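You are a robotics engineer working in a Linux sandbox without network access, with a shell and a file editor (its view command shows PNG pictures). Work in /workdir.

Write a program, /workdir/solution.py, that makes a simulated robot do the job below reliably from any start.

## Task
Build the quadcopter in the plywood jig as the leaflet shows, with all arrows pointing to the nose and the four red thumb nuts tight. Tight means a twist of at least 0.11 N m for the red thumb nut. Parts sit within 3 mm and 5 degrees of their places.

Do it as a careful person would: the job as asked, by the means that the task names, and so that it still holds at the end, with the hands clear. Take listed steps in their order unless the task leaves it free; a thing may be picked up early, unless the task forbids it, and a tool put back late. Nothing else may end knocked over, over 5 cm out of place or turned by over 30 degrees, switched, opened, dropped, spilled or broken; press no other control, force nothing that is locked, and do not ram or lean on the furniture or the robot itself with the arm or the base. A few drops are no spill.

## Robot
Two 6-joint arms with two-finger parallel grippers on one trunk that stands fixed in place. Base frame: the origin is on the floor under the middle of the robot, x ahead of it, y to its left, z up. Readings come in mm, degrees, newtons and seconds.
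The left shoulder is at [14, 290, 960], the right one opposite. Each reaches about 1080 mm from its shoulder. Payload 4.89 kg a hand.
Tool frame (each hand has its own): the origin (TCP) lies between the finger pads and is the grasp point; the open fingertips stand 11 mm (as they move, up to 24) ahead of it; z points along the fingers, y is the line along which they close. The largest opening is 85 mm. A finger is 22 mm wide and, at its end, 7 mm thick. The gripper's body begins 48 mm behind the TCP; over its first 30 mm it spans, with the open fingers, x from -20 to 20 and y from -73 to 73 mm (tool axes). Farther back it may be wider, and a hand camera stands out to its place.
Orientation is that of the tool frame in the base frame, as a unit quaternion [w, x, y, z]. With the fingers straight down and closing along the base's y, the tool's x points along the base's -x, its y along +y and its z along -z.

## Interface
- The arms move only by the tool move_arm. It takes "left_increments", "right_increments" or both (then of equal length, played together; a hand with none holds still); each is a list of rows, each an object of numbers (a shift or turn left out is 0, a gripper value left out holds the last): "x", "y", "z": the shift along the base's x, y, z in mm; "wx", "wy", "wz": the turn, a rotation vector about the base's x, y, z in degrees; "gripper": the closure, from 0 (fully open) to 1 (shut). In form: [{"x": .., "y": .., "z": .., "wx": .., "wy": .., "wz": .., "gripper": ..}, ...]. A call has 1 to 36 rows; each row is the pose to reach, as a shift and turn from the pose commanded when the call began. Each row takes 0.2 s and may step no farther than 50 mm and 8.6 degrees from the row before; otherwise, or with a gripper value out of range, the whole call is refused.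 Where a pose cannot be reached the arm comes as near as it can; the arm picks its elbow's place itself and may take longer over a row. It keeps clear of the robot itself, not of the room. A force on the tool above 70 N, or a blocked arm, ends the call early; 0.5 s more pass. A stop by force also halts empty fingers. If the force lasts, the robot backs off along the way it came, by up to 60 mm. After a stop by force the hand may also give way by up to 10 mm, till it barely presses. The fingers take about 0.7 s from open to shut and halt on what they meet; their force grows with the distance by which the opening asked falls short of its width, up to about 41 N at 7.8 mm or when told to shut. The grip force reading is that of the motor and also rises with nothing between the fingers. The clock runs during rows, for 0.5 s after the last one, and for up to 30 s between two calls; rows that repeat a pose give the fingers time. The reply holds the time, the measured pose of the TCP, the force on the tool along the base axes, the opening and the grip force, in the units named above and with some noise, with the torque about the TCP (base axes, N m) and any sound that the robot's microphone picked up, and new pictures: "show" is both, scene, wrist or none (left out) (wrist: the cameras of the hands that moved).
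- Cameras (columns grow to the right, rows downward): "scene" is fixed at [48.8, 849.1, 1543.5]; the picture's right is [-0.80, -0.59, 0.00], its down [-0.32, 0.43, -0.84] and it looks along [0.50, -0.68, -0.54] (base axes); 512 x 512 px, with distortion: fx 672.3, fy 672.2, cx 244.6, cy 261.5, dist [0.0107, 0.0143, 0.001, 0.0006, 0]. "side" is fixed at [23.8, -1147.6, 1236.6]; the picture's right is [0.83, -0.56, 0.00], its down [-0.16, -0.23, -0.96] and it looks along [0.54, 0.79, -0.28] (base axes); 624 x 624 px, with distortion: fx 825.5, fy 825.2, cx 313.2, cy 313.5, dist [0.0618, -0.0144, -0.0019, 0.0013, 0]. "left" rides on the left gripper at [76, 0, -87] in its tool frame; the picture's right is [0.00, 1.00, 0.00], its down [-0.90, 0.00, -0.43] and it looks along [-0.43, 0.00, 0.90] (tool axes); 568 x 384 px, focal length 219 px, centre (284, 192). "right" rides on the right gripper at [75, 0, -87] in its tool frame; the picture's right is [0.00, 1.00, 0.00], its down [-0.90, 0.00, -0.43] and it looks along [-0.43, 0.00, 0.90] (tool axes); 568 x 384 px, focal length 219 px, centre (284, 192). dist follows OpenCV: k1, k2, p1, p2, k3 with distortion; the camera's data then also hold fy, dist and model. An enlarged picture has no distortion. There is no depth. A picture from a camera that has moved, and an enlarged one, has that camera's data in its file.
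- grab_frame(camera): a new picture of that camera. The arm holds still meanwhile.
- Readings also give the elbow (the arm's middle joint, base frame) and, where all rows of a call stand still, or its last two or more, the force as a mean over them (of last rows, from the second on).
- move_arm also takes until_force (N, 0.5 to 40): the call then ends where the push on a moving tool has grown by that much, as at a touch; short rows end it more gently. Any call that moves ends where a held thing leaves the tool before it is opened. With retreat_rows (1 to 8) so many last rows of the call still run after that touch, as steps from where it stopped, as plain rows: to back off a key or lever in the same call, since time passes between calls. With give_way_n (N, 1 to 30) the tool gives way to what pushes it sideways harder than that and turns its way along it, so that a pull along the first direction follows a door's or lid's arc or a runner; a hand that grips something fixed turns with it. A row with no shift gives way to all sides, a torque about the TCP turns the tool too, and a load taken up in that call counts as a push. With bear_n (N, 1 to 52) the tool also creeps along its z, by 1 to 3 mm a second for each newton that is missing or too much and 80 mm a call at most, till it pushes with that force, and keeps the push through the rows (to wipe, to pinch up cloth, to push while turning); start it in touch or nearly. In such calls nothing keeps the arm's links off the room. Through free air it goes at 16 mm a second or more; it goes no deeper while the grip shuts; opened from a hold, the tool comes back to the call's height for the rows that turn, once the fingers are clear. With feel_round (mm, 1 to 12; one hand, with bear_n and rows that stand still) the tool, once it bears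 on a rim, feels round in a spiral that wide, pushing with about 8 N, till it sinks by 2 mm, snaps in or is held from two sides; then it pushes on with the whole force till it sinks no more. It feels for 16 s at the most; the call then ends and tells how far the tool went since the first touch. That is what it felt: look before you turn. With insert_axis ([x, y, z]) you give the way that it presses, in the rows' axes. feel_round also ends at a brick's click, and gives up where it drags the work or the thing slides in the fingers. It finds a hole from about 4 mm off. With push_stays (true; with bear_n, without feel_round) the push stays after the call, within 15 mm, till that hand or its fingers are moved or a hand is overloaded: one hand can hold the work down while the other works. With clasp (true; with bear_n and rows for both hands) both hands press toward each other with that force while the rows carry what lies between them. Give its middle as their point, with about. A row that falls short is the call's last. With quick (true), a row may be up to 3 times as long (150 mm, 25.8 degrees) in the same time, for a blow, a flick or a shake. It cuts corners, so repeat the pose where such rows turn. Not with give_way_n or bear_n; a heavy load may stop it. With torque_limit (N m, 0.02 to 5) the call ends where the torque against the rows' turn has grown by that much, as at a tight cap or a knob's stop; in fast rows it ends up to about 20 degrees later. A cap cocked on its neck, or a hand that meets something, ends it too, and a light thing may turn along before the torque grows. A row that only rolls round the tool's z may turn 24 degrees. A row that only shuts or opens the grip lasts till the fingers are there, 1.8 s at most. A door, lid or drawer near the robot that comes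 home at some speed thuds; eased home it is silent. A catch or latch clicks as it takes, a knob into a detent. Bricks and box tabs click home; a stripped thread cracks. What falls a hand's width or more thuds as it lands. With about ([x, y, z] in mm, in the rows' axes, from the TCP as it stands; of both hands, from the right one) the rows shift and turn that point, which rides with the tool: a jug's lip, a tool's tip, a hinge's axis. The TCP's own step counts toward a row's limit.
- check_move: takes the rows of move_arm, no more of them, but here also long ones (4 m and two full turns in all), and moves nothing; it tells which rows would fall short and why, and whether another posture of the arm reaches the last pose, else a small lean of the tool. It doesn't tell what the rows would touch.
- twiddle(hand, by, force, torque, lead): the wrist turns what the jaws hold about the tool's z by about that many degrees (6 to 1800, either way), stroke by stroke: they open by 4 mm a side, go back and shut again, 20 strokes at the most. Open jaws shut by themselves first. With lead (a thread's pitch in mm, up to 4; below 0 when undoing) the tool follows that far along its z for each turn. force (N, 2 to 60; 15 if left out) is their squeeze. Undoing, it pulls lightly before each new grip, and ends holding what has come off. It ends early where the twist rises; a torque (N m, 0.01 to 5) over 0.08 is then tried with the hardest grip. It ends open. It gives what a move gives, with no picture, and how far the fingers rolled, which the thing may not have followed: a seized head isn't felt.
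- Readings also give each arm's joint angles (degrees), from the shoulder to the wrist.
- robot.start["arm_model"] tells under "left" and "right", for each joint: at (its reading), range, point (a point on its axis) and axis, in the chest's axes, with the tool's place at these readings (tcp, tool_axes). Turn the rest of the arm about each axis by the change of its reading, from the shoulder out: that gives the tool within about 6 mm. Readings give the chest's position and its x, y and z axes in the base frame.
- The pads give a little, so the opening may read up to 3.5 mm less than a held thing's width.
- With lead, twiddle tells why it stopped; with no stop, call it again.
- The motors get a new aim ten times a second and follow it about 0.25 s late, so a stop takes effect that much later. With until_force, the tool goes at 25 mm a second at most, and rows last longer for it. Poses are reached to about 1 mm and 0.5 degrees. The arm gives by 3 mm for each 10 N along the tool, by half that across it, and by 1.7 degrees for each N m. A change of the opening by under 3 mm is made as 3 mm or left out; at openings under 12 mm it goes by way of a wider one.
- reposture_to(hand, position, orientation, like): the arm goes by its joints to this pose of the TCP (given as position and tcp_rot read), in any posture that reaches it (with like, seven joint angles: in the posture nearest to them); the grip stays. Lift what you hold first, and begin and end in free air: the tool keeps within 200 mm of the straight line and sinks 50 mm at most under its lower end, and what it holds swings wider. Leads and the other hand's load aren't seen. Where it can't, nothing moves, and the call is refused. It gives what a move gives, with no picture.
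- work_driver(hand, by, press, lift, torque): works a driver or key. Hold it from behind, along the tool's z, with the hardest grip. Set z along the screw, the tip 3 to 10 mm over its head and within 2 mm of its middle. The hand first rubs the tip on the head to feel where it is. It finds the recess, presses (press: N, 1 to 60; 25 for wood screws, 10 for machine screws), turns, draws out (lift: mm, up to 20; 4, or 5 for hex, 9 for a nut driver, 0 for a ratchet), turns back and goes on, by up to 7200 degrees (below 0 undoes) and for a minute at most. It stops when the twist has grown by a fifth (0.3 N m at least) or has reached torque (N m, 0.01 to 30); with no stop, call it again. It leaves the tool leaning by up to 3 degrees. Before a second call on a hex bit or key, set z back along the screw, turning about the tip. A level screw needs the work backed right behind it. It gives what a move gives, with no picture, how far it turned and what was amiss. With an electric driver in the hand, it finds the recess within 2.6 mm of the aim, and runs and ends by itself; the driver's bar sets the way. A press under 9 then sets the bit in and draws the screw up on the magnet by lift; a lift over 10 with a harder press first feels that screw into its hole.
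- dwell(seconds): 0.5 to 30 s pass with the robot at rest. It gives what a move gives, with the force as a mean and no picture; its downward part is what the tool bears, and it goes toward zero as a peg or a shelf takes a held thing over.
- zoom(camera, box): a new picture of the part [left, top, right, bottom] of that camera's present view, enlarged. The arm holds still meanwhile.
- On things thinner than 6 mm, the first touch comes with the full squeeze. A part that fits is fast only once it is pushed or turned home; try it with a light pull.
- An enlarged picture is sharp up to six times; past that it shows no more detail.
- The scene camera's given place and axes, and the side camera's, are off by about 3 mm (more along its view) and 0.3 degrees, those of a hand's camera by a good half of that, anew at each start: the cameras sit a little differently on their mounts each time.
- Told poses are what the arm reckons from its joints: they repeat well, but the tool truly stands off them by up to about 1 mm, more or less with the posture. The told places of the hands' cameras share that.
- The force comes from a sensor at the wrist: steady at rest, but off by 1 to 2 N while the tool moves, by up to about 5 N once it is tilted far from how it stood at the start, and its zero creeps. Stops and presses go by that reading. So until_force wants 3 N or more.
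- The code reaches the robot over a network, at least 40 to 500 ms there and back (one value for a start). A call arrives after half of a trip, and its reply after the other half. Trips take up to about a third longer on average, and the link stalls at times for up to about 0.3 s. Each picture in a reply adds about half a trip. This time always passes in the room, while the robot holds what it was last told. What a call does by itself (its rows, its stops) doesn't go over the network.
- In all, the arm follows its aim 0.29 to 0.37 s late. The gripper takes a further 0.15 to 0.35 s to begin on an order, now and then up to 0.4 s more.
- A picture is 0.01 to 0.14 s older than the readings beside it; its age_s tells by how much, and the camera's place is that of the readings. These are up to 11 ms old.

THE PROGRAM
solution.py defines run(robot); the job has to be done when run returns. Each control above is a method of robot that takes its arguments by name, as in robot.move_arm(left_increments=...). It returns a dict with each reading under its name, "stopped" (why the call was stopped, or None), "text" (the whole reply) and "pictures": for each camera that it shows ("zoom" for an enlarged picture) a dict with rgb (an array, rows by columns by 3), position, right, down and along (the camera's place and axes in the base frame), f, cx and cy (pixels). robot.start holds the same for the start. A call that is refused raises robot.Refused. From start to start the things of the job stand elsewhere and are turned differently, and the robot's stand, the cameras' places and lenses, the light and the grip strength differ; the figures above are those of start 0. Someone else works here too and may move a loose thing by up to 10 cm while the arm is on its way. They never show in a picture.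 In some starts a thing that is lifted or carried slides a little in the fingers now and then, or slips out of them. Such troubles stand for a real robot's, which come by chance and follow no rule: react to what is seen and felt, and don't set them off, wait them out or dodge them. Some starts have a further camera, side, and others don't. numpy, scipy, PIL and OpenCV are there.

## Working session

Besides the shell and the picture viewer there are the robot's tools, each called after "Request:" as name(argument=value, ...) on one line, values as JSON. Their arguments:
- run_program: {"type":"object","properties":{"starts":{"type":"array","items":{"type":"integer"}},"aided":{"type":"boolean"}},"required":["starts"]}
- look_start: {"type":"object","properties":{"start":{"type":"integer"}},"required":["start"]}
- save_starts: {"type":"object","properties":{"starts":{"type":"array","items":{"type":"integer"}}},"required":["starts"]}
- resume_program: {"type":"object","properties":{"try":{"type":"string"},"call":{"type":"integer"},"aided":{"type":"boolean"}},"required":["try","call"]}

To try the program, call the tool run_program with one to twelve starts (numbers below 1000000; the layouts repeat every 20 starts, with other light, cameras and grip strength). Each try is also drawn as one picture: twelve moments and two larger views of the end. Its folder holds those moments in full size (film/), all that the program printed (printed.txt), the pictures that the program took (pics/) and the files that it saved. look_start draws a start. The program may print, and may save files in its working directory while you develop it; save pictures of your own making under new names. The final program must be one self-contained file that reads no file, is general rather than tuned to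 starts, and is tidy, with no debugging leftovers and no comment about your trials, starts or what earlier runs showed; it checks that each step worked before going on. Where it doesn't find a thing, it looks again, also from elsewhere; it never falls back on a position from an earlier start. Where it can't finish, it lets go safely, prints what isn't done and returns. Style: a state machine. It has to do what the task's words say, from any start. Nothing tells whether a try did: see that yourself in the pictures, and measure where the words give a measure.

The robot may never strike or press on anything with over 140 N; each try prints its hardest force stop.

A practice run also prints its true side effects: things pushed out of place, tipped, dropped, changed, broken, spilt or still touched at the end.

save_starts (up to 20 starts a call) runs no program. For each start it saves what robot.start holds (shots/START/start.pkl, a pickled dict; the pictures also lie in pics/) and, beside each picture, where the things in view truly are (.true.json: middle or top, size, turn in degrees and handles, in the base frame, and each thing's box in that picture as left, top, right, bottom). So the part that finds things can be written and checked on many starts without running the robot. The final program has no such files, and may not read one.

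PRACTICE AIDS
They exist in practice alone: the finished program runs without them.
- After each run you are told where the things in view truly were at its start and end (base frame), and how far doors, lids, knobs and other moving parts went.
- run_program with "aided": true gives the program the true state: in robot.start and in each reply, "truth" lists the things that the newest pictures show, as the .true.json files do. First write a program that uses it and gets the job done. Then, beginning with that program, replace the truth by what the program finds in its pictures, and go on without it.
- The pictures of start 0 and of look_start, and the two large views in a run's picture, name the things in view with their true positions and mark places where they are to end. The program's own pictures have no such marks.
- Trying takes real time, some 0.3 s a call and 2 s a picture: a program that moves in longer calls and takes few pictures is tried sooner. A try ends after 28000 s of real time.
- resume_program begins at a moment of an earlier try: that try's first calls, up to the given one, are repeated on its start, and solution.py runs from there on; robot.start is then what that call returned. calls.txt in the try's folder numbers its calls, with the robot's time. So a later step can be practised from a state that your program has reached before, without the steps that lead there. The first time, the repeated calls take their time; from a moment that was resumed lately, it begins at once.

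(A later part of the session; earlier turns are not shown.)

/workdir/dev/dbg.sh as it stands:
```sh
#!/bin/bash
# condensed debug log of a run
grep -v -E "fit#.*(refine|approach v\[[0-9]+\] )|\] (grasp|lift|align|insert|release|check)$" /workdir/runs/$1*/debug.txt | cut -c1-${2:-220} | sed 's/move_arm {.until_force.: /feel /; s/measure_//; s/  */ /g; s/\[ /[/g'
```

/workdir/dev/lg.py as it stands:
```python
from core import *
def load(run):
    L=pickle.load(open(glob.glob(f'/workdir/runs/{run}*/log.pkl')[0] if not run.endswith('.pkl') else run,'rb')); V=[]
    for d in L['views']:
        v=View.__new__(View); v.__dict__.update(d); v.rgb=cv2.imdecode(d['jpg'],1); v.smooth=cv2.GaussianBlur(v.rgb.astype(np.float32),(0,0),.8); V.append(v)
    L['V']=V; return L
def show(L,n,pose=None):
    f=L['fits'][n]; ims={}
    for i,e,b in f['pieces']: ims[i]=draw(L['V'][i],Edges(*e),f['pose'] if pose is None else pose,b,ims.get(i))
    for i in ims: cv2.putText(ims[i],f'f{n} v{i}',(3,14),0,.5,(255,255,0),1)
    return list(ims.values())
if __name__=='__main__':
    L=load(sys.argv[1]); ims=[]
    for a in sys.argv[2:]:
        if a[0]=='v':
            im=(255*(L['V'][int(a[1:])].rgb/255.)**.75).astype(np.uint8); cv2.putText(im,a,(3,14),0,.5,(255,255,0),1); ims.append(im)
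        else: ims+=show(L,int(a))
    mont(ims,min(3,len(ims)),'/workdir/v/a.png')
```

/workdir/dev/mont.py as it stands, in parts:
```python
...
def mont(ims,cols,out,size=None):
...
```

Request:
run_program(starts=[20,21,22,23,24,25,26,27,28,29,30,31], aided=true)

```text
start 20: the program ran to its end; ended at 457 s after 215 calls; force stops 0; side effects: quad camera is still touched; picture: runs/018_start20/film.png
truly, at the start (base frame, mm): stud plate middle [845.0, -192.0, 774.0], turned -151.0 degrees; orange motor arm middle [700.0, 227.0, 771.0], turned -88.0 degrees; orange motor arm middle [667.0, 59.0, 767.0], turned 172.0 degrees; blue motor arm middle [633.0, 241.0, 761.0], turned -104.0 degrees; blue motor arm middle [894.0, 227.0, 771.0], turned -92.0 degrees; battery deck middle [875.0, -373.0, 756.0], turned -88.0 degrees; speed controller middle [691.0, -236.0, 745.0], turned -89.0 degrees; flight controller middle [721.0, -306.0, 744.0], turned 162.0 degrees; camera pod middle [624.0, -204.0, 752.0], turned -12.0 degrees; video transmitter middle [644.0, -318.0, 756.0], turned -90.0 degrees; frame spacer middle [718.0, -410.0, 755.0], turned 69.0 degrees; frame spacer middle [645.0, -369.0, 755.0], turned -53.0 degrees; frame spacer middle [759.0, -406.0, 755.0], turned -166.0 degrees; frame spacer middle [603.0, -368.0, 755.0], turned -63.0 degrees; red thumb nut middle [611.0, -57.0, 746.0], turned -90.0 degrees; red thumb nut middle [623.0, -261.0, 746.0], turned -68.0 degrees
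truly, at the end (base frame, mm): stud plate middle [786.0, -20.0, 784.0], turned -90.0 degrees; orange motor arm middle [721.0, 44.0, 778.0], turned 135.0 degrees; orange motor arm middle [721.0, -84.0, 778.0], turned -135.0 degrees; blue motor arm middle [849.0, -85.0, 778.0], turned -45.0 degrees; blue motor arm middle [849.0, 43.0, 778.0], turned 45.0 degrees; battery deck middle [875.0, -373.0, 756.0], turned -88.0 degrees; speed controller middle [790.0, -20.0, 775.0], turned -90.0 degrees; flight controller middle [785.0, -20.0, 785.0], turned -90.0 degrees; camera pod middle [717.0, -21.0, 776.0], turned -90.0 degrees; video transmitter middle [864.0, -21.0, 779.0], turned -90.0 degrees; frame spacer middle [718.0, -410.0, 755.0], turned 69.0 degrees; frame spacer middle [645.0, -369.0, 755.0], turned -53.0 degrees; frame spacer middle [759.0, -406.0, 755.0], turned -166.0 degrees; frame spacer middle [603.0, -368.0, 755.0], turned -63.0 degrees; red thumb nut middle [611.0, -57.0, 746.0], turned -90.0 degrees; red thumb nut middle [623.0, -261.0, 746.0], turned -68.0 degrees
Not done: the camera pod does not go home.

start 21: the simulator could not run this start; take another

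start 22: the program ran to its end; ended at 850 s after 417 calls; force stops 0; side effects: none; picture: runs/018_start22/film.png
truly, at the start (base frame, mm): stud plate middle [777.0, 27.0, 776.0], turned 142.0 degrees; orange motor arm middle [700.0, 377.0, 771.0], turned -88.0 degrees; orange motor arm middle [619.0, 335.0, 761.0], turned -71.0 degrees; blue motor arm middle [820.0, 351.0, 767.0], turned -76.0 degrees; blue motor arm middle [894.0, 377.0, 771.0], turned -92.0 degrees; battery deck middle [863.0, -203.0, 756.0], turned -90.0 degrees; speed controller middle [727.0, -71.0, 745.0], turned -74.0 degrees; flight controller middle [678.0, -282.0, 744.0], turned 110.0 degrees; camera pod middle [739.0, -148.0, 752.0], turned 37.0 degrees; video transmitter middle [643.0, -197.0, 756.0], turned -45.0 degrees; frame spacer middle [655.0, -120.0, 755.0], turned -53.0 degrees; frame spacer middle [644.0, 212.0, 755.0], turned 15.0 degrees; frame spacer middle [833.0, -281.0, 755.0], turned 171.0 degrees; frame spacer middle [628.0, 91.0, 755.0], turned -97.0 degrees; red thumb nut middle [663.0, -53.0, 746.0], turned -57.0 degrees; red thumb nut middle [623.0, 142.0, 746.0], turned -27.0 degrees
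truly, at the end (base frame, mm): stud plate middle [786.0, 130.0, 784.0], turned -90.0 degrees; orange motor arm middle [722.0, 65.0, 778.0], turned -135.0 degrees; orange motor arm middle [722.0, 194.0, 778.0], turned 135.0 degrees; blue motor arm middle [850.0, 65.0, 778.0], turned -45.0 degrees; blue motor arm middle [850.0, 194.0, 778.0], turned 45.0 degrees; battery deck middle [786.0, 130.0, 802.0], turned -90.0 degrees; speed controller middle [791.0, 129.0, 775.0], turned -90.0 degrees; flight controller middle [786.0, 129.0, 785.0], turned -90.0 degrees; camera pod middle [717.0, 129.0, 775.0], turned -89.0 degrees; video transmitter middle [865.0, 129.0, 779.0], turned -90.0 degrees; frame spacer middle [818.0, 98.0, 784.0], turned -67.0 degrees; frame spacer middle [754.0, 162.0, 784.0], turned -61.0 degrees; frame spacer middle [818.0, 161.0, 784.0], turned -159.0 degrees; frame spacer middle [753.0, 97.0, 784.0], turned -16.0 degrees; red thumb nut middle [818.0, 162.0, 812.0], turned 26.0 degrees; red thumb nut middle [817.0, 98.0, 812.0], turned -42.0 degrees

start 23: the program ran to its end; ended at 356 s after 177 calls; force stops 0; side effects: quad fc is still touched; picture: runs/018_start23/film.png
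truly, at the start (base frame, mm): stud plate middle [782.0, -26.0, 776.0], turned -33.0 degrees; orange motor arm middle [659.0, 386.0, 764.0], turned -45.0 degrees; orange motor arm middle [829.0, 377.0, 771.0], turned -91.0 degrees; blue motor arm middle [765.0, 377.0, 771.0], turned -89.0 degrees; blue motor arm middle [894.0, 377.0, 771.0], turned -92.0 degrees; battery deck middle [863.0, -203.0, 756.0], turned -90.0 degrees; speed controller middle [740.0, -52.0, 745.0], turned -90.0 degrees; flight controller middle [628.0, 176.0, 744.0], turned 0.0 degrees; camera pod middle [665.0, -275.0, 752.0], turned 139.0 degrees; video transmitter middle [741.0, -258.0, 756.0], turned -90.0 degrees; frame spacer middle [607.0, 14.0, 755.0], turned 86.0 degrees; frame spacer middle [627.0, 124.0, 755.0], turned -119.0 degrees; frame spacer middle [616.0, -130.0, 755.0], turned 165.0 degrees; frame spacer middle [603.0, -35.0, 755.0], turned -114.0 degrees; red thumb nut middle [603.0, -182.0, 746.0], turned -10.0 degrees; red thumb nut middle [828.0, -288.0, 746.0], turned -128.0 degrees
truly, at the end (base frame, mm): stud plate middle [785.0, 130.0, 784.0], turned -90.0 degrees; orange motor arm middle [721.0, 66.0, 778.0], turned -135.0 degrees; orange motor arm middle [721.0, 194.0, 778.0], turned 135.0 degrees; blue motor arm middle [849.0, 193.0, 778.0], turned 45.0 degrees; blue motor arm middle [849.0, 66.0, 778.0], turned -45.0 degrees; battery deck middle [863.0, -203.0, 756.0], turned -90.0 degrees; speed controller middle [790.0, 129.0, 775.0], turned -90.0 degrees; flight controller middle [785.0, 127.0, 797.0], turned -90.0 degrees; camera pod middle [665.0, -275.0, 752.0], turned 139.0 degrees; video transmitter middle [741.0, -258.0, 756.0], turned -90.0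 degrees; frame spacer middle [607.0, 14.0, 755.0], turned 86.0 degrees; frame spacer middle [627.0, 124.0, 755.0], turned -119.0 degrees; frame spacer middle [616.0, -130.0, 755.0], turned 165.0 degrees; frame spacer middle [603.0, -35.0, 755.0], turned -114.0 degrees; red thumb nut middle [603.0, -182.0, 746.0], turned -10.0 degrees; red thumb nut middle [828.0, -288.0, 746.0], turned -128.0 degrees
Not done: the flight controller does not go home.

start 24: the program ran to its end; ended at 208 s after 102 calls; force stops 0; side effects: none; picture: runs/018_start24/film.png
truly, at the start (base frame, mm): stud plate middle [804.0, -197.0, 778.0], turned 46.0 degrees; orange motor arm middle [621.0, 303.0, 764.0], turned -63.0 degrees; orange motor arm middle [783.0, 252.0, 771.0], turned -95.0 degrees; blue motor arm middle [718.0, 256.0, 771.0], turned -93.0 degrees; blue motor arm middle [848.0, 248.0, 771.0], turned -96.0 degrees; battery deck middle [898.0, -343.0, 756.0], turned -83.0 degrees; speed controller middle [668.0, -320.0, 745.0], turned 105.0 degrees; flight controller middle [710.0, -200.0, 745.0], turned -109.0 degrees; camera pod middle [658.0, -453.0, 752.0], turned 91.0 degrees; video transmitter middle [737.0, -406.0, 756.0], turned -125.0 degrees; frame spacer middle [621.0, -14.0, 755.0], turned 61.0 degrees; frame spacer middle [618.0, 87.0, 755.0], turned 26.0 degrees; frame spacer middle [613.0, -321.0, 755.0], turned 109.0 degrees; frame spacer middle [646.0, -127.0, 755.0], turned 41.0 degrees; red thumb nut middle [773.0, -331.0, 746.0], turned 162.0 degrees; red thumb nut middle [635.0, -181.0, 746.0], turned -178.0 degrees
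truly, at the end (base frame, mm): stud plate middle [785.0, -20.0, 784.0], turned -90.0 degrees; orange motor arm middle [621.0, 303.0, 764.0], turned -63.0 degrees; orange motor arm middle [722.0, 45.0, 778.0], turned 135.0 degrees; blue motor arm middle [850.0, 45.0, 778.0], turned 45.0 degrees; blue motor arm middle [850.0, -84.0, 778.0], turned -45.0 degrees; battery deck middle [898.0, -343.0, 756.0], turned -83.0 degrees; speed controller middle [668.0, -320.0, 745.0], turned 105.0 degrees; flight controller middle [710.0, -200.0, 745.0], turned -109.0 degrees; camera pod middle [658.0, -453.0, 752.0], turned 91.0 degrees; video transmitter middle [737.0, -406.0, 756.0], turned -125.0 degrees; frame spacer middle [621.0, -14.0, 755.0], turned 61.0 degrees; frame spacer middle [618.0, 87.0, 755.0], turned 26.0 degrees; frame spacer middle [613.0, -321.0, 755.0], turned 109.0 degrees; frame spacer middle [646.0, -127.0, 755.0], turned 41.0 degrees; red thumb nut middle [773.0, -331.0, 746.0], turned 162.0 degrees; red thumb nut middle [635.0, -181.0, 746.0], turned -178.0 degrees
Not done: there is no way to take the orange arm to its place.

start 25: the program ran to its end; ended at 467 s after 231 calls; force stops 0; side effects: quad camera is still touched; picture: runs/018_start25/film.png
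truly, at the start (base frame, mm): stud plate middle [857.0, -122.0, 775.0], turned 15.0 degrees; orange motor arm middle [648.0, 156.0, 766.0], turned -102.0 degrees; orange motor arm middle [807.0, 303.0, 771.0], turned -93.0 degrees; blue motor arm middle [743.0, 306.0, 771.0], turned -91.0 degrees; blue motor arm middle [873.0, 300.0, 771.0], turned -94.0 degrees; battery deck middle [863.0, -303.0, 756.0], turned -90.0 degrees; speed controller middle [741.0, -146.0, 745.0], turned -93.0 degrees; flight controller middle [661.0, -146.0, 744.0], turned 100.0 degrees; camera pod middle [736.0, -273.0, 752.0], turned 173.0 degrees; video transmitter middle [785.0, -385.0, 756.0], turned -85.0 degrees; frame spacer middle [698.0, -315.0, 755.0], turned 141.0 degrees; frame spacer middle [612.0, -105.0, 755.0], turned -80.0 degrees; frame spacer middle [641.0, -351.0, 755.0], turned 98.0 degrees; frame spacer middle [971.0, -265.0, 755.0], turned 114.0 degrees; red thumb nut middle [689.0, -252.0, 746.0], turned -34.0 degrees; red thumb nut middle [636.0, -53.0, 746.0], turned -123.0 degrees
truly, at the end (base frame, mm): stud plate middle [785.0, 30.0, 784.0], turned -90.0 degrees; orange motor arm middle [721.0, -33.0, 778.0], turned -135.0 degrees; orange motor arm middle [721.0, 94.0, 778.0], turned 135.0 degrees; blue motor arm middle [850.0, -34.0, 778.0], turned -45.0 degrees; blue motor arm middle [850.0, 94.0, 778.0], turned 45.0 degrees; battery deck middle [863.0, -303.0, 756.0], turned -90.0 degrees; speed controller middle [791.0, 30.0, 775.0], turned -90.0 degrees; flight controller middle [786.0, 30.0, 785.0], turned -90.0 degrees; camera pod middle [717.0, 31.0, 776.0], turned -90.0 degrees; video transmitter middle [864.0, 30.0, 779.0], turned -91.0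 degrees; frame spacer middle [698.0, -315.0, 755.0], turned 141.0 degrees; frame spacer middle [612.0, -105.0, 755.0], turned -80.0 degrees; frame spacer middle [641.0, -351.0, 755.0], turned 98.0 degrees; frame spacer middle [971.0, -265.0, 755.0], turned 114.0 degrees; red thumb nut middle [689.0, -252.0, 746.0], turned -34.0 degrees; red thumb nut middle [636.0, -53.0, 746.0], turned -123.0 degrees
Not done: the camera pod does not go home.

start 26: the simulator could not run this start; take another

start 27: the simulator could not run this start; take another

start 28: the program ran to its end; ended at 968 s after 411 calls; force stops 0; side effects: none; picture: runs/018_start28/film.png
truly, at the start (base frame, mm): stud plate middle [741.0, -215.0, 776.0], turned -79.0 degrees; orange motor arm middle [632.0, 244.0, 761.0], turned -91.0 degrees; orange motor arm middle [829.0, 227.0, 771.0], turned -91.0 degrees; blue motor arm middle [765.0, 227.0, 771.0], turned -89.0 degrees; blue motor arm middle [894.0, 227.0, 771.0], turned -92.0 degrees; battery deck middle [863.0, -353.0, 756.0], turned -90.0 degrees; speed controller middle [755.0, -214.0, 745.0], turned -99.0 degrees; flight controller middle [681.0, -330.0, 745.0], turned 87.0 degrees; camera pod middle [675.0, -422.0, 752.0], turned -90.0 degrees; video transmitter middle [761.0, -438.0, 756.0], turned -90.0 degrees; frame spacer middle [618.0, -234.0, 755.0], turned -29.0 degrees; frame spacer middle [631.0, -144.0, 755.0], turned -24.0 degrees; frame spacer middle [755.0, -350.0, 755.0], turned -92.0 degrees; frame spacer middle [907.0, -436.0, 755.0], turned -9.0 degrees; red thumb nut middle [731.0, -392.0, 746.0], turned -155.0 degrees; red thumb nut middle [637.0, -100.0,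 746.0], turned 59.0 degrees
truly, at the end (base frame, mm): stud plate middle [787.0, -30.0, 790.0], turned -86.0 degrees; orange motor arm middle [727.0, -98.0, 786.0], turned -132.0 degrees; orange motor arm middle [718.0, 29.0, 780.0], turned 140.0 degrees; blue motor arm middle [855.0, -89.0, 785.0], turned -41.0 degrees; blue motor arm middle [846.0, 38.0, 780.0], turned 49.0 degrees; battery deck middle [787.0, -29.0, 807.0], turned -86.0 degrees; speed controller middle [792.0, -30.0, 780.0], turned -86.0 degrees; flight controller middle [787.0, -30.0, 790.0], turned -86.0 degrees; camera pod middle [719.0, -35.0, 781.0], turned -86.0 degrees; video transmitter middle [866.0, -24.0, 784.0], turned -86.0 degrees; frame spacer middle [757.0, -64.0, 791.0], turned 26.0 degrees; frame spacer middle [752.0, 0.0, 788.0], turned -79.0 degrees; frame spacer middle [816.0, 4.0, 788.0], turned -42.0 degrees; frame spacer middle [821.0, -59.0, 791.0], turned -34.0 degrees; red thumb nut middle [813.0, 39.0, 758.0], turned 28.0 degrees; red thumb nut middle [757.0, -63.0, 819.0], turned 169.0 degrees

start 29: the simulator could not run this start; take another

start 30: the simulator could not run this start; take another

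start 31: the program ran to its end; ended at 411 s after 197 calls; force stops 0; side effects: quad sender is still touched; picture: runs/018_start31/film.png
truly, at the start (base frame, mm): stud plate middle [789.0, -29.0, 778.0], turned -111.0 degrees; orange motor arm middle [700.0, 327.0, 769.0], turned 82.0 degrees; orange motor arm middle [829.0, 377.0, 771.0], turned -91.0 degrees; blue motor arm middle [625.0, 412.0, 761.0], turned -94.0 degrees; blue motor arm middle [894.0, 377.0, 771.0], turned -92.0 degrees; battery deck middle [867.0, -202.0, 756.0], turned -90.0 degrees; speed controller middle [737.0, -67.0, 745.0], turned -91.0 degrees; flight controller middle [988.0, -160.0, 745.0], turned 92.0 degrees; camera pod middle [711.0, -140.0, 752.0], turned -151.0 degrees; video transmitter middle [624.0, -200.0, 756.0], turned 76.0 degrees; frame spacer middle [622.0, 111.0, 755.0], turned 26.0 degrees; frame spacer middle [678.0, -53.0, 755.0], turned 71.0 degrees; frame spacer middle [625.0, 77.0, 755.0], turned -125.0 degrees; frame spacer middle [636.0, -21.0, 755.0], turned -99.0 degrees; red thumb nut middle [622.0, 228.0, 746.0], turned 64.0 degrees; red thumb nut middle [733.0, -214.0, 746.0], turned -71.0 degrees
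truly, at the end (base frame, mm): stud plate middle [785.0, 130.0, 784.0], turned -90.0 degrees; orange motor arm middle [721.0, 194.0, 778.0], turned 135.0 degrees; orange motor arm middle [721.0, 65.0, 778.0], turned -135.0 degrees; blue motor arm middle [849.0, 66.0, 778.0], turned -45.0 degrees; blue motor arm middle [849.0, 194.0, 778.0], turned 45.0 degrees; battery deck middle [867.0, -202.0, 756.0], turned -90.0 degrees; speed controller middle [791.0, 130.0, 775.0], turned -90.0 degrees; flight controller middle [785.0, 130.0, 785.0], turned -90.0 degrees; camera pod middle [711.0, -140.0, 752.0], turned -151.0 degrees; video transmitter middle [868.0, 130.0, 788.0], turned -90.0 degrees; frame spacer middle [622.0, 111.0, 755.0], turned 26.0 degrees; frame spacer middle [678.0, -53.0, 755.0], turned 71.0 degrees; frame spacer middle [625.0, 77.0, 755.0], turned -125.0 degrees; frame spacer middle [636.0, -21.0, 755.0], turned -99.0 degrees; red thumb nut middle [622.0, 228.0, 746.0], turned 64.0 degrees; red thumb nut middle [733.0, -214.0, 746.0], turned -71.0 degrees
Not done: the video transmitter does not go home.
```

```bash
cd /workdir; ls runs | grep 018; for s in 21 26 27 29 30; do ls runs/018_start$s 2>/dev/null | tr '\n' ' '; tail -2 runs/018_start$s/debug.txt 2>/dev/null| cut -c1-200; done; dmesg 2>/dev/null | tail -5; for s in 20 22 23 24 25 28 31; do tail -1 runs/018_start$s/debug.txt; done; grep EXP runs/018_start28/debug.txt | cut -c10-140
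```

```text
018_start20
018_start21
018_start22
018_start23
018_start24
018_start25
018_start26
018_start27
018_start28
018_start29
018_start30
018_start31
debug.txt pics printed.txt solution.py [  6    5]     fit#0 find_jig v[0, 1] sup 0.88 n 481 d [-1.43  0.05  0.82 -0.01 -0.01 -0.09] at [785.57 130.85 752.82]
[  6    5] survey
debug.txt pics printed.txt solution.py [  6    6]     fit#0 find_jig v[0, 1] sup 0.91 n 281 d [-4.01  3.03  1.38  0.01  0.01 -1.06] at [714.14 175.75 753.38]
[  6    6] survey
debug.txt pics printed.txt solution.py [ 59  101]     fit#13 measure_held v[25] sup 0.86 n 133 d [-0.01  0.33  0.04  0.01  0.16 -0.23] at [864.47 482.92 787.64]
[ 59  101] align
debug.txt pics printed.txt solution.py [ 66  113]     fit#17 check v[29] sup 0.73 n 212 d [ 0.63 -0.03 -0.09  0.1   0.09 -0.38] at [785.4   80.09 763.36]
[ 66  113] == blue arm to [0.  0.  2.5] left tilt 0 open 28.2 cost 1.5 score 0.94 [  29. -273.   20.]
debug.txt pics printed.txt solution.py [ 56   96]     fit#13 measure_held v[25] sup 0.86 n 133 d [ 0.15  0.19 -0.03  0.01 -0.3  -0.04] at [668.35 166.31 781.24]
[ 56   96] align
[215  457] END fitted 8 real 1243 cpu 80
[417  850] END fitted 18 real 1543 cpu 93
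[177  356] END fitted 6 real 1166 cpu 79
[102  208] END fitted 4 real 1046 cpu 76
[231  467] END fitted 8 real 1279 cpu 85
[411  968] END fitted 18 real 2021 cpu 89
[197  411] END fitted 7 real 1214 cpu 80
] EXP open 76.5 [817.2, -51.4, 830.4] [-1.7, -0.4, 1.1] [0.04, -0.25, -0.03] 24.8 120.1
] EXP open 76.5 [817.2, -51.4, 830.4] [-1.8, -0.8, 1.1] [0.11, -0.26, -0.02] 24.8 120.1
] EXP open 76.5 [817.2, -51.3, 830.4] [-1.7, -0.5, 1.0] [0.06, -0.26, -0.03] 24.8 120.1
] EXP shut 76.5 [817.2, -51.3, 830.4] [-1.4, -0.5, 1.0] [0.06, -0.23, -0.03] 15.6 120.1
] EXP tight 75.0 [817.2, -51.3, 830.4] [-1.5, -0.7, 1.1] [0.11, -0.25, 0.02] 15.6 121.6
] EXP tight 73.5 [817.2, -51.3, 830.4] [-1.1, -0.6, 1.6] [0.09, -0.21, 0.03] 15.6 123.1
] EXP tight 72.2 [817.2, -51.2, 830.4] [-1.3, -0.5, 1.2] [0.06, -0.21, 0.04] 15.6 124.5
] EXP tight 70.7 [817.3, -51.2, 830.4] [-1.4, -0.7, 1.1] [0.11, -0.24, 0.03] 15.6 125.9
] EXP tight 69.3 [817.3, -51.2, 830.4] [-1.1, -0.6, 1.3] [0.1, -0.19, 0.04] 15.6 127.3
] EXP tight 67.9 [817.3, -51.2, 830.4] [-0.9, -0.6, 1.3] [0.06, -0.16, 0.04] 15.6 128.8
] EXP tight 66.3 [817.3, -51.1, 830.4] [-1.3, -0.5, 1.2] [0.07, -0.23, 0.05] 15.6 130.2
] EXP tight 65.0 [817.4, -51.1, 830.4] [-1.3, -0.6, 1.0] [0.07, -0.22, 0.04] 15.6 131.6
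] EXP tight 63.3 [817.4, -51.1, 830.4] [-1.5, -0.9, 0.9] [0.11, -0.26, 0.04] 16.0 133.2
] EXP tight 62.0 [817.4, -51.1, 830.4] [-1.6, -0.8, 1.2] [0.11, -0.26, 0.05] 16.0 134.7
] EXP tight 60.2 [817.4, -51.1, 830.4] [-1.0, -0.8, 1.0] [0.1, -0.18, 0.05] 16.0 136.4
] EXP tight 58.7 [817.5, -51.0, 830.4] [-1.4, -0.3, 1.2] [0.04, -0.26, 0.04] 16.0 137.9
] EXP tight 57.3 [817.5, -51.0, 830.4] [-1.1, -0.8, 1.1] [0.09, -0.21, 0.03] 16.0 139.3
] EXP tight 55.9 [817.2, -51.2, 830.4] [-1.8, -1.0, 1.2] [0.09, -0.27, 0.03] 16.0 140.8
] EXP more 49.9 [817.4, -51.2, 830.4] [-0.9, -0.9, 1.5] [0.12, -0.29, 0.01] 16.0 146.7
] EXP more 43.7 [817.5, -51.3, 830.3] [-1.0, -0.9, 0.8] [0.07, -0.21, -0.01] 15.6 152.8
] EXP more 37.8 [817.6, -51.3, 830.3] [-1.1, -1.0, 1.0] [0.07, -0.26, 0.02] 15.6 158.8
] EXP more 31.8 [817.7, -51.4, 830.3] [-0.5, -1.0, 1.0] [0.05, -0.15, 0.04] 15.6 164.7
] EXP more 25.9 [817.7, -51.5, 830.3] [-1.0, -1.5, 1.1] [0.1, -0.22, 0.03] 16.0 170.7
] EXP more 21.1 [817.2, -52.5, 830.2] [-2.6, 4.3, 1.1] [0.04, -0.15, 0.03] 16.0 175.3
] EXP more 21.1 [817.4, -52.8, 830.1] [-3.3, 5.8, 0.7] [0.14, -0.15, 0.02] 16.0 175.2
] EXP more 20.9 [817.4, -52.9, 830.1] [-3.7, 6.3, 0.9] [0.11, -0.17, 0.03] 16.0 175.5
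] EXP more 20.7 [817.6, -53.1, 830.3] [-2.8, 11.4, 0.9] [0.18, -0.25, -0.06] 16.0 175.3
] EXP more 20.7 [817.6, -53.2, 830.4] [-3.0, 11.2, 0.7] [0.22, -0.24, -0.05] 16.0 175.3
] EXP more 20.4 [817.6, -53.5, 830.4] [-4.4, 13.6, 1.0] [0.27, -0.24, -0.02] 16.0 175.4
] EXP more 20.4 [817.7, -53.8, 830.6] [-5.2, 15.8, 0.7] [0.35, -0.26, -0.04] 16.0 175.4
] EXP more 20.2 [817.8, -54.1, 830.8] [-5.6, 18.4, 1.5] [0.33, -0.22, -0.02] 16.0 175.6
] EXP more 20.2 [817.9, -54.3, 831.0] [-6.2, 20.3, 1.6] [0.4, -0.2, -0.04] 16.0 175.5
] EXP more 20.0 [818.1, -54.5, 831.2] [-6.8, 22.1, 1.3] [0.46, -0.18, -0.06] 16.0 175.4
] EXP more 19.8 [818.3, -55.0, 831.5] [-8.3, 22.7, 3.1] [0.48, -0.12, -0.05] 16.0 175.4
] EXP undo 25.9 [818.2, -55.5, 831.9] [-7.8, 23.7, 3.0] [0.49, -0.08, -0.07] 16.0 169.3
] EXP undo 31.8 [818.3, -55.5, 832.0] [-8.2, 21.3, 4.0] [0.54, -0.07, -0.06] 16.0 163.6
] EXP undo 37.9 [818.0, -55.9, 832.1] [-9.1, 21.1, 4.9] [0.4, -0.16, -0.07] 15.6 157.3
] EXP undo 43.9 [817.4, -56.5, 832.4] [-8.9, 20.2, 4.5] [0.43, -0.07, -0.08] 16.0 151.3
] EXP undo 49.9 [819.7, -60.8, 834.8] [-4.6, 10.8, 8.2] [0.33, -0.19, -0.06] 16.0 145.2
] EXP undo 55.7 [821.8, -65.2, 834.7] [-1.5, 0.5, 8.4] [0.07, -0.26, -0.06] 16.0 139.4
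] EXP undo 61.6 [822.0, -65.2, 834.3] [-2.8, -1.0, 8.9] [-0.06, -0.23, -0.03] 16.0 133.4
] EXP undo 67.7 [821.8, -65.8, 833.7] [-0.5, -1.0, 6.7] [0.03, -0.29, -0.05] 15.6 127.5
] EXP undo 73.5 [821.9, -66.0, 833.5] [0.5, -0.6, 6.6] [-0.03, -0.3, -0.08] 15.6 121.8
] EXP undo 79.4 [821.9, -66.3, 833.4] [-0.1, -0.8, 7.0] [0.0, -0.34, -0.06] 15.6 115.7
```

```bash
cd /workdir && for s in 20 22 23 24 25 28 31; do echo "--- $s"; grep -E "SHORT|text|recover|search|left the" runs/018_start$s/debug.txt | grep -v "spacer\|thumb nut"| cut -c11-120 | sed 's/  */ /g; s/SHORT //; s/rise.*//'; done
```

```text
--- 20
 stud plate [ 0.36 0.1 -0.2 0.04 0.05 -0.16] 
 orange arm [ 0.06 0.13 0.28 -0.09 0.15 -0.02] 
 blue arm [-0.28 -0.34 0.1 0.14 0.02 0.1 ] 
 blue arm [-0.2 0.28 -0.15 0.17 0.16 -0.26] 
 move_arm {} pos [700.5, 228.7, 858.4] F [0.0, 0.6, 0.1] T [-0.07, 0.0, -0.02] w 0.0 | stopped in row 4 (l
 recover
 search_nearby
 orange arm [ 0.03 -0.08 0.02 0.1 0.17 -0.04] 
 speed controller [ 0.05 0.39 0.43 0.08 -0.03 0.18] 
 flight controller [ 0.12 -0.16 0.87 -0.11 0.17 -0.15] 
 video transmitter [ 0.22 -0.35 -0.42 0.03 -0.17 0.13] 
 camera pod [-0.3 0.16 5.39 0.12 0.06 0. ] 
 camera pod [-0.3 0.16 5.39 0.12 0.06 0. ] 
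 camera pod [-0.21 0.32 4.91 -0.02 0.14 -0.05] 
 camera pod [-0.21 0.42 4.91 -0.02 0.14 -0.05] 
 camera pod [-0.12 -0.14 4.99 -0.08 0.07 -0.01] 
 camera pod [-0.12 -0.14 4.99 -0.08 0.07 -0.01] 
--- 22
 stud plate [ 0.3 0.16 0.9 -0.09 0. 0.01] 
 move_arm {} pos [616.0, 344.9, 801.0] F [-0.2, -0.2, -0.7] T [0.01, -0.01, 0.0] w 0.0 | stopped in row 5 
 recover
 search_nearby
 orange arm [ 0.5 0.42 1.5 -0.05 -0.36 0.03] 
 blue arm [-0.02 -0.02 1.32 0.03 -0.01 0.07] 
 blue arm [ 0.07 -0.25 0.93 -0.12 0.06 0.27] 
 orange arm [ 0.14 -0.04 43.34 0.08 -0.21 -0.1 ] 
 orange arm [ 0.14 -0.04 42.34 0.08 -0.21 -0.1 ] 
 orange arm [-0.28 -0.01 43.17 0.09 0.19 0.05] 
 orange arm [-0.2 0.06 43.33 -0.2 -0.19 0.05] 
 orange arm [-0.21 -0.3 43.81 -0.09 0.18 -0.02] 
 orange arm [-0.03 0.44 -0.73 0.43 0.22 0.09] 
 speed controller [-0.16 -0.04 0.26 -0.11 -0.34 0.12] 
 search_nearby
 search_again
 flight controller [ 0.25 -0.06 -0.41 -0.13 -0.19 -0.23] 
 video transmitter [ 0.51 -0.1 -0.98 -0.15 -0.26 -0.05] 
 camera pod [ 0.3 -0.27 10.69 -0.03 -0.23 -0.08] 
 camera pod [-0.63 0.03 0.59 -0.03 0. -0.08] 
 battery deck [-0.02 0.21 0.3 -0.11 -0.02 -0.14] 
--- 23
 move_arm {} pos [801.8, 29.4, 860.9] F [-0.2, 0.0, 0.0] T [0.0, -0.04, 0.0] w 24.8 | stopped in row 5 (le
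 recover
 search_nearby
 stud plate [ 0.24 0.15 0.16 -0.05 -0.15 -0.1 ] 
 orange arm [ 1. -0.56 0.08 -0.19 -0.03 -0.25] 
 blue arm [-0.08 0.18 0.66 0.03 -0.03 0.06] 
 blue arm [ 0.08 -0.08 1.58 -0.19 0.27 -0.06] 
 orange arm [-0.42 0.14 1.97 0.51 0.45 -0.04] 
 speed controller [ 0.22 -0.11 0.33 -0.1 -0.07 -0.14] 
 flight controller [ 0.32 0.61 3.87 -0.16 0.13 -0.02] 
 flight controller [ 0.32 0.71 3.87 -0.16 0.13 -0.02] 
 flight controller [ 0.36 -0.11 16.2 0.32 -0.13 0.22] 
 flight controller [ 0.46 -0.01 16.2 0.32 -0.13 0.22] 
 flight controller [ 0.47 -0.5 15.91 0.06 0.05 0.13] 
 flight controller [ 0.54 -0.46 15.91 0.14 0.13 0.13] 
--- 24
 stud plate [-0.26 0.14 -0.3 -0.12 0.05 0.03] 
 blue arm [-0.04 -0.06 0.46 0.04 -0.06 0.21] 
 blue arm [ 0.44 -0.21 0.94 -0.04 0.01 0.12] 
 orange arm [ 0.1 -0.05 44.51 0.02 -0.17 0.1 ] 
 orange arm [ 0.41 -0.25 0.61 0.02 -0.17 0.21] 
--- 25
 stud plate [0.1 0.25 0.19 0.4 0.14 0.03] 
 orange arm [-0.02 -0.26 1.98 -0.57 0.29 0.14] 
 blue arm [ 0.58 -0.02 -0.07 -0.15 -0.39 -0.17] 
 blue arm [ 0.09 -0.12 2.52 -0.16 0.21 0.2 ] 
 blue arm [ 0.03 -0.19 1.98 -0.36 0.38 0.2 ] 
 orange arm [ 0.29 -0.09 0.8 -0.19 -0.11 0.27] 
 speed controller [ 0.04 0.13 0.55 0.11 -0.06 0.08] 
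 flight controller [ 0.22 -0.1 0.17 -0.13 0.11 -0.21] 
 search_nearby
 search_again
 video transmitter [-0.1 -0.23 10.04 -0.22 0.03 -0.12] 
 video transmitter [-0.7 0.02 0.44 -0.11 0.03 -0.11] 
 camera pod [-0.66 0.26 4.28 -0.24 0.33 0.19] 
 camera pod [-0.69 0.32 4.28 -0.12 0.21 0.19] 
 camera pod [-0.1 -0.04 12.71 0.02 -0.17 -0.27] 
 camera pod [-0.4 0.16 3.81 0.02 -0.17 -0.27] 
 camera pod [-0.25 0.08 11.89 -0.14 -0.03 0.2 ] 
 camera pod [-0.45 0.25 3.99 -0.03 -0.03 0.2 ] 
--- 28
 stud plate [ 0.6 0.13 -0.13 0.05 0.03 -0.15] 
 orange arm [ 1.13 -0.36 1.29 0.05 -0.05 -0.19] 
 blue arm [-0.42 -0.1 0.87 -0. -0.02 0.09] 
 blue arm [-0.25 -0.01 1.88 -0.21 0.16 0.16] 
 orange arm [ 0.43 -0.25 5.55 0.02 -0.1 0.15] 
 orange arm [ 0.7 -0. 0.53 0.41 0.24 0.15] 
 search_again
 speed controller [-0.36 -0.14 1.1 -0.05 -0.11 -0.17] 
 flight controller [ 0.28 -0.28 0.83 0.11 0.12 0.08] 
 video transmitter [-0.37 0.37 0.82 0.07 0.34 0.14] 
 camera pod [-0.32 0.16 1.04 0.11 0.24 0.07] 
 battery deck [ 0.32 0.54 0.74 0.14 0.18 -0.11] 
 text fingers rolled: 1120.0 / strokes: 7
 text fingers rolled: 900.0 / strokes: 6
 text fingers rolled: 158.0 / strokes: 3 / stopped: the twist at the wrist rose to the torque asked for
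 text right hand out of reach, approached as far as the arm can: row 1 (row 1: joint 6 at its end (1 is 
 text right hand out of reach, approached as far as the arm can: row 1 (row 1: joint 6 at its end (1 is 
 text right hand out of reach, approached as far as the arm can: row 1 (row 1: joint 6 at its end (1 is 
 text right hand out of reach, approached as far as the arm can: row 1 (row 1: joint 6 at its end (1 is 
 text right hand out of reach, approached as far as the arm can: row 1 (row 1: joint 6 at its end (1 is 
 text right hand out of reach, approached as far as the arm can: row 1 (row 1: joint 6 at its end (1 is 
 text right hand out of reach, approached as far as the arm can: row 1 (row 1: joint 6 at its end (1 is 
 text right hand out of reach, approached as far as the arm can: row 1 (row 1: joint 6 at its end (1 is 
 text right hand out of reach, approached as far as the arm can: row 1 (row 1: joint 6 at its end (1 is 
 text right hand out of reach, approached as far as the arm can: row 1 (row 1: joint 6 at its end (1 is 
--- 31
 stud plate [-0.29 -0.04 0. 0.31 0.04 0.16] 
 orange arm [ 0.45 0.41 1.96 0.06 -0.09 0.2 ] 
 blue arm [-0.26 0.13 0.52 0.03 -0.13 -0.12] 
 blue arm [ 0.02 -0.11 2.05 -0.13 0.45 0.19] 
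 orange arm [ 0.44 -0.17 -0.42 -0.08 0.09 -0.12] 
 speed controller [-0.03 0.08 0.09 -0.32 0.18 -0.05] 
 flight controller [ 0.42 -0.05 0.07 0.07 -0.22 -0. ] 
 video transmitter [ 0.33 -0.75 15.07 -0.15 0.04 0.21] 
 video transmitter [-1.99 -0.1 5.77 -0.03 0.5 0.22] 
 video transmitter [ 0.11 0.08 14.5 0.1 0.28 -0.25] 
 video transmitter [ 0.31 -0.08 14.5 -0.02 0.28 -0.25] 
 video transmitter [-0.11 0.19 14.33 -0.04 -0.14 0.18] 
 video transmitter [ 0.19 -0.01 14.33 -0.04 -0.14 0.18] 
```

```bash
cd /workdir && grep -n "EXP open\|EXP shut\|twiddle" runs/018_start28/debug.txt | cut -c1-60; python - <<'E'
import pickle
L=pickle.load(open('/workdir/runs/018_start28/log.pkl','rb'))
last=None
for n,T in L['truth']:
    t=[(x['centre'],x['yaw']) for x in T if 'nut' in x['name'] and x['centre'][2]>800]
    if t!=last and 290<n<345: print(n,t)
    last=t
E
dev/dbg.sh 018_start20 200 | tail -32
```

```text
311:[326  716]     twiddle {'hand': 'right', 'by': 1800, 'fo
313:[327  778]     twiddle {'hand': 'right', 'by': 1800, 'fo
315:[328  804]     twiddle {'hand': 'right', 'by': 1800, 'fo
317:[330  808] EXP open 76.5 [817.2, -51.4, 830.4] [-1.7, -0
318:[331  810] EXP open 76.5 [817.2, -51.4, 830.4] [-1.8, -0
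319:[332  812] EXP open 76.5 [817.2, -51.3, 830.4] [-1.7, -0
320:[333  814] EXP shut 76.5 [817.2, -51.3, 830.4] [-1.4, -0
303 [([753.0, -53.0, 843.0], 165.0)]
305 [([754.0, -52.0, 823.0], 165.0)]
308 [([754.0, -53.0, 812.0], 165.0)]
309 [([754.0, -52.0, 812.0], 165.0)]
326 [([753.0, -52.0, 812.0], 165.0)]
327 [([753.0, -52.0, 812.0], 164.0)]
[180 387] fit#69 work v[73, 74] sup 0.70 n 1433 d [0.02 -0.03 -0.45 0. 0.01 -0.02] at [785.67 -20.4 759.56]
[181 394] feel 5} pos [846.5, -20.8, 789.8] F [0.0, 0.1, 0.9] T [-0.04, -0.03, 0.01] w 31.9 | stopped in row 22 22
[181 394] SHORT video transmitter [0.22 -0.35 -0.42 0.03 -0.17 0.13] rise 15.0
[184 398] fit#70 check v[76] sup 0.50 n 94 d [-0.39 -0.04 -0.21 -0.01 -0.1 0.19] at [846.88 -20.73 761.81]
[184 398] == camera pod to [62.6 0. 2.5] right tilt 0 open 49 cost 2.3 score 0.68 [161. 180. 0.]
[188 405] fit#72 approach v[77, 78] sup 1.00 n 192 d [-0.91 -3.82 -0.24 0. 0. -0.02] at [626.05 -198.66 739.73]
[189 410] feel 5} pos [625.3, -199.0, 772.1] F [0.0, 0.0, 0.5] T [0.02, -0.02, 0.01] w 48.7 | 14
[190 412] width 35.3 [0.1 0.1 0.4]
[192 414] fit#74 held v[79] sup 1.00 n 70 d [-0.23 -0.34 -0.04 -0.08 0.15 0.09] at [625.95 -198.96 769.45]
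[194 418] fit#75 work v[80] sup 0.73 n 510 d [0.36 -0.16 -0.24 -0. 0. 0.06] at [786.03 -20.56 759.32]
[197 421] fit#76 held v[82] sup 0.17 n 70 d [0.03 0.02 0. 0. -0. 0. ] at [723.16 -20.42 781.88]
[197 421] fit#77 work v[80, 81] sup 0.71 n 857 d [-0. 0.14 0.13 -0.01 -0. -0.02] at [786.03 -20.42 759.45]
[198 426] feel 5} pos [722.3, -20.2, 799.6] F [-0.2, 0.2, 0.7] T [0.04, 0.06, 0.02] w 34.8 | stopped in row 17 22
[198 426] SHORT camera pod [-0.3 0.16 5.39 0.12 0.06 0. ] rise 15.0
[199 429] feel 10} pos [722.3, -20.2, 799.6] F [0.1, 0.2, 1.1] T [0.0, 0.03, 0.01] w 34.8 | stopped in row 9 ( 11
[199 429] SHORT camera pod [-0.3 0.16 5.39 0.12 0.06 0. ] rise 15.0
[202 432] fit#78 work v[83] sup 0.72 n 506 d [0.33 0.16 0.05 0. 0.01 -0.01] at [786.36 -20.26 759.5 ]
[205 435] fit#79 held v[85] sup 0.17 n 70 d [0.03 0.02 0. 0. -0. 0. ] at [723.67 -20.08 782.17]
[205 435] fit#80 work v[83, 84] sup 0.75 n 860 d [-0.03 0. -0.1 -0.01 0. 0.02] at [786.34 -20.26 759.4 ]
[206 440] feel 5} pos [722.3, -19.8, 799.7] F [0.0, 0.0, 0.6] T [0.03, 0.04, 0.02] w 34.8 | stopped in row 17 22
[206 440] SHORT camera pod [-0.21 0.32 4.91 -0.02 0.14 -0.05] rise 15.0
[207 443] feel 10} pos [722.3, -19.7, 799.7] F [0.2, 0.3, 1.2] T [0.01, 0.04, 0.03] w 34.8 | stopped in row 9 ( 11
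[207 443] SHORT camera pod [-0.21 0.42 4.91 -0.02 0.14 -0.05] rise 15.0
[210 447] fit#81 work v[86] sup 0.75 n 515 d [0.03 -0.16 0.08 0. 0.01 -0.01] at [786.37 -20.42 759.48]
[213 449] fit#82 held v[88] sup 0.28 n 71 d [0.09 0.26 0.04 0.05 -0.06 0. ] at [723. -20.01 781.63]
[213 449] fit#83 work v[86, 87] sup 0.72 n 857 d [0.02 0.06 -0.23 -0.01 0. 0. ] at [786.39 -20.36 759.24]
[214 454] feel 5} pos [722.3, -20.9, 799.5] F [-0.8, 0.1, 0.6] T [0.01, -0.03, 0.02] w 34.8 | stopped in row 17 22
[214 454] SHORT camera pod [-0.12 -0.14 4.99 -0.08 0.07 -0.01] rise 15.0
[215 457] feel 10} pos [722.3, -20.9, 799.5] F [-0.2, 0.3, 1.2] T [0.0, -0.03, 0.02] w 34.8 | stopped in row 9 ( 11
[215 457] SHORT camera pod [-0.12 -0.14 4.99 -0.08 0.07 -0.01] rise 15.0
[215 457] finish
[215 457] END fitted 8 real 1243 cpu 80
```

```bash
cd /workdir && for s in 20 22 23 24 25 28 31; do echo "--- $s"; grep -E "==|measure_held|left the" runs/018_start$s/debug.txt | awk '/==/{k=$0; sub(/.*== /,"",k); sub(/ to .*/,"",k)} /measure_held/{match($0,/sup [0-9.]+/); s=substr($0,RSTART+4,4); match($0,/d \[[^]]*\]/); d=substr($0,RSTART,RLENGTH); match($0,/fit#[0-9]+/); f=substr($0,RSTART,RLENGTH); split(substr(d,4),a," "); if (s<0.7 || a[1]^2>0.3 || a[3]^2>0.2 || a[5]^2>0.6) print k,f,s,d} /left the/{print k,"SLIP",substr($0,1,70)}' | sed 's/  */ /g'; done
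```

```text
--- 20
orange arm SLIP [111 244] move_arm {} pos [700.5, 228.7, 858.4] F [0.0, 0.6, 0.1]
camera pod fit#76 0.17 d [ 0.03 0.02 0. 0. -0. 0. ]
camera pod fit#79 0.17 d [ 0.03 0.02 0. 0. -0. 0. ]
camera pod fit#82 0.28 d [ 0.09 0.26 0.04 0.05 -0.06 0. ]
--- 22
stud plate fit#7 0.64 d [-0.75 -0.13 0.11 0.02 0.61 0. ]
orange arm SLIP [ 56 117] move_arm {} pos [616.0, 344.9, 801.0] F [-0.2, -0.2, -0
thumb nut fit#131 1.00 d [-0.67 0.02 -0.12 0. 0.3 -0. ]
--- 23
stud plate SLIP [ 40 72] move_arm {} pos [801.8, 29.4, 860.9] F [-0.2, 0.0, 0.0]
blue arm fit#35 0.71 d [-0.56 0.02 0.02 0. 0.22 -0.07]
speed controller fit#49 0.99 d [-0.56 0.25 -0.12 0.02 -0.48 0.01]
flight controller fit#60 0.48 d [ 1.29 0.15 0.17 0.01 -1.21 0.01]
flight controller fit#63 0.88 d [ 0.74 0.12 0.29 0.01 2.24 -0.01]
flight controller fit#66 0.88 d [-0.04 0.03 0.1 -0.01 0.84 0.04]
--- 24
--- 25
orange arm fit#15 0.71 d [-0.73 -0.02 -0. 0. 0.71 0.03]
video transmitter fit#65 0.62 d [-0.41 0.04 -0.14 -0. -0.23 0.01]
camera pod fit#73 0.33 d [ 0.05 -0.02 0.01 -0. -0.01 -0. ]
camera pod fit#76 0.20 d [-0. -0.09 0.01 -0.02 -0. -0. ]
camera pod fit#79 0.20 d [ 0.02 -0.17 0.02 -0.03 -0.01 0. ]
--- 28
orange arm fit#39 0.60 d [-0.03 -0.09 -0.03 -0. 0.09 0.06]
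thumb nut fit#120 0.70 d [-1.02 -0.04 -0.17 -0. 0.43 -0. ]
thumb nut fit#144 0.91 d [-0.75 -0.04 -0.13 -0. 0.28 -0. ]
--- 31
video transmitter fit#67 0.58 d [-0.73 0.01 -0.15 0. 0.22 -0. ]
video transmitter fit#69 0.25 d [ 0.38 0.01 0.07 -0. -0.23 0.01]
video transmitter fit#72 0.38 d [ 1.17 0.03 0.26 0.01 0.04 -0.02]
video transmitter fit#75 0.40 d [ 0.23 -0. 0.05 -0.01 -0.08 0.03]
```

```bash
cd /workdir && cat > dev/mv.py <<'E'
# mv.py RUN:item,item RUN:item ...   montage across runs
from lg import *
ims=[]
for arg in sys.argv[1:]:
    r,items=arg.split(':'); L=load(r)
    for a in items.split(','):
        if a[0]=='v':
            im=(255*(L['V'][int(a[1:])].rgb/255.)**.75).astype(np.uint8); new=[im]
        else: new=show(L,int(a))
        for im in new: cv2.putText(im,r[-3:]+' '+a,(3,378),0,.5,(255,255,0),1)
        ims+=new
mont(ims,min(3,len(ims)),'/workdir/v/a.png')
E
cd dev && python mv.py 018_start20:74,76 018_start25:73 018_start23:60,63 018_start31:67,69,75 018_start28:120; grep -h "search_nearby" -A6 ../runs/018_start2[023]/debug.txt | cut -c1-150 | head -40
```

```text
[111  244] search_nearby
[114  248] == orange arm to [0.  0.  2.5] left tilt 0 open 28.2 cost 0.8 score 0.91 [  92. -277.   20.]
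[116  253]     fit#38 refine v[49] sup 0.96 n 215 d [ 0.14  0.75  0.24  0.14  1.5  -0.1 ] at [697.35 348.45 755.79]
[118  256]     fit#39 approach v[49, 50] sup 0.89 n 420 d [ 0.1   0.02  0.52  0.31 -0.24  0.02] at [697.46 348.47 756.31]
[118  256]     fit#40 approach v[50] sup 0.81 n 205 d [ 0.05  0.01 -0.    0.01  0.    0.02] at [697.5  348.48 756.31]
[118  256] grasp
[119  260]     move_arm {'until_force': 5} pos [694.4, 267.0, 777.5] F [0.4, 0.3, 0.6] T [-0.03, 0.06, 0.0] w 28.8 |  14
--
[ 56  117] search_nearby
[ 60  123] == orange arm to [0.  0.  2.5] left tilt 0 open 28.2 cost 0.4 score 0.87 [  85. -247.   21.]
[ 62  128]     fit#13 refine v[27] sup 0.94 n 221 d [ 0.14  0.3   0.5   0.8  -0.9   0.31] at [696.24 466.77 757.6 ]
[ 64  130]     fit#14 approach v[27, 28] sup 0.89 n 428 d [-0.05 -0.03  0.2   0.27 -0.35  0.04] at [696.18 466.74 757.8 ]
[ 64  130]     fit#15 approach v[28] sup 0.85 n 207 d [-0.02  0.01 -0.01  0.02 -0.   -0.01] at [696.16 466.75 757.79]
[ 64  130] grasp
[ 65  135]     move_arm {'until_force': 5} pos [699.3, 386.7, 778.8] F [0.1, 0.3, 0.1] T [-0.06, 0.02, 0.0] w 28.1 |  14
--
[165  333] search_nearby
[168  337] search_again
[190  370] == flight controller to [ 0.   0.  19.5] right tilt 10 open 53 cost 10.5 score 0.94 [109. 409.  -8.]
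[192  375]     fit#61 refine v[85] sup 1.00 n 160 d [ 0.39 -0.66 -0.03  0.    0.   -0.09] at [ 676.75 -280.83  740.53]
[192  375]     fit#62 refine v[85] sup 0.79 n 160 d [ 0.37 -0.66 -0.04  0.    0.   -0.07] at [ 676.73 -280.83  740.52]
[194  378]     fit#63 approach v[85, 86] sup 0.98 n 320 d [-0.16 -0.07 -1.56 -0.    0.    0.07] at [ 676.59 -280.9   738.97]
[194  378]     fit#64 approach v[86] sup 0.99 n 160 d [-0.03 -0.02  0.    0.   -0.   -0.  ] at [ 676.56 -280.92  738.97]
--
[ 40   72] search_nearby
[ 43   75] == stud plate to [0. 0. 0.] left tilt 0 open 82 cost 0.0 score 0.85 [  5. 159.  23.]
[ 45   79]     fit#6 refine v[21] sup 0.90 n 215 d [-0.06  0.42  0.48 -0.33 -0.38  0.01] at [777.74 -28.07 751.01]
[ 47   81]     fit#7 approach v[21, 22] sup 0.89 n 560 d [ 0.08 -0.03  0.02 -0.13  0.04  0.03] at [777.82 -28.1  751.03]
[ 47   81]     fit#8 approach v[22] sup 0.90 n 345 d [ 0.03 -0.03 -0.02 -0.01  0.01 -0.03] at [777.86 -28.13 751.01]
[ 47   81] grasp
[ 48   85]     move_arm {'until_force': 5} pos [798.5, -3.5, 783.4] F [-0.2, -0.4, -0.2] T [0.07, -0.03, 0.01] w 82.5 |  14
```

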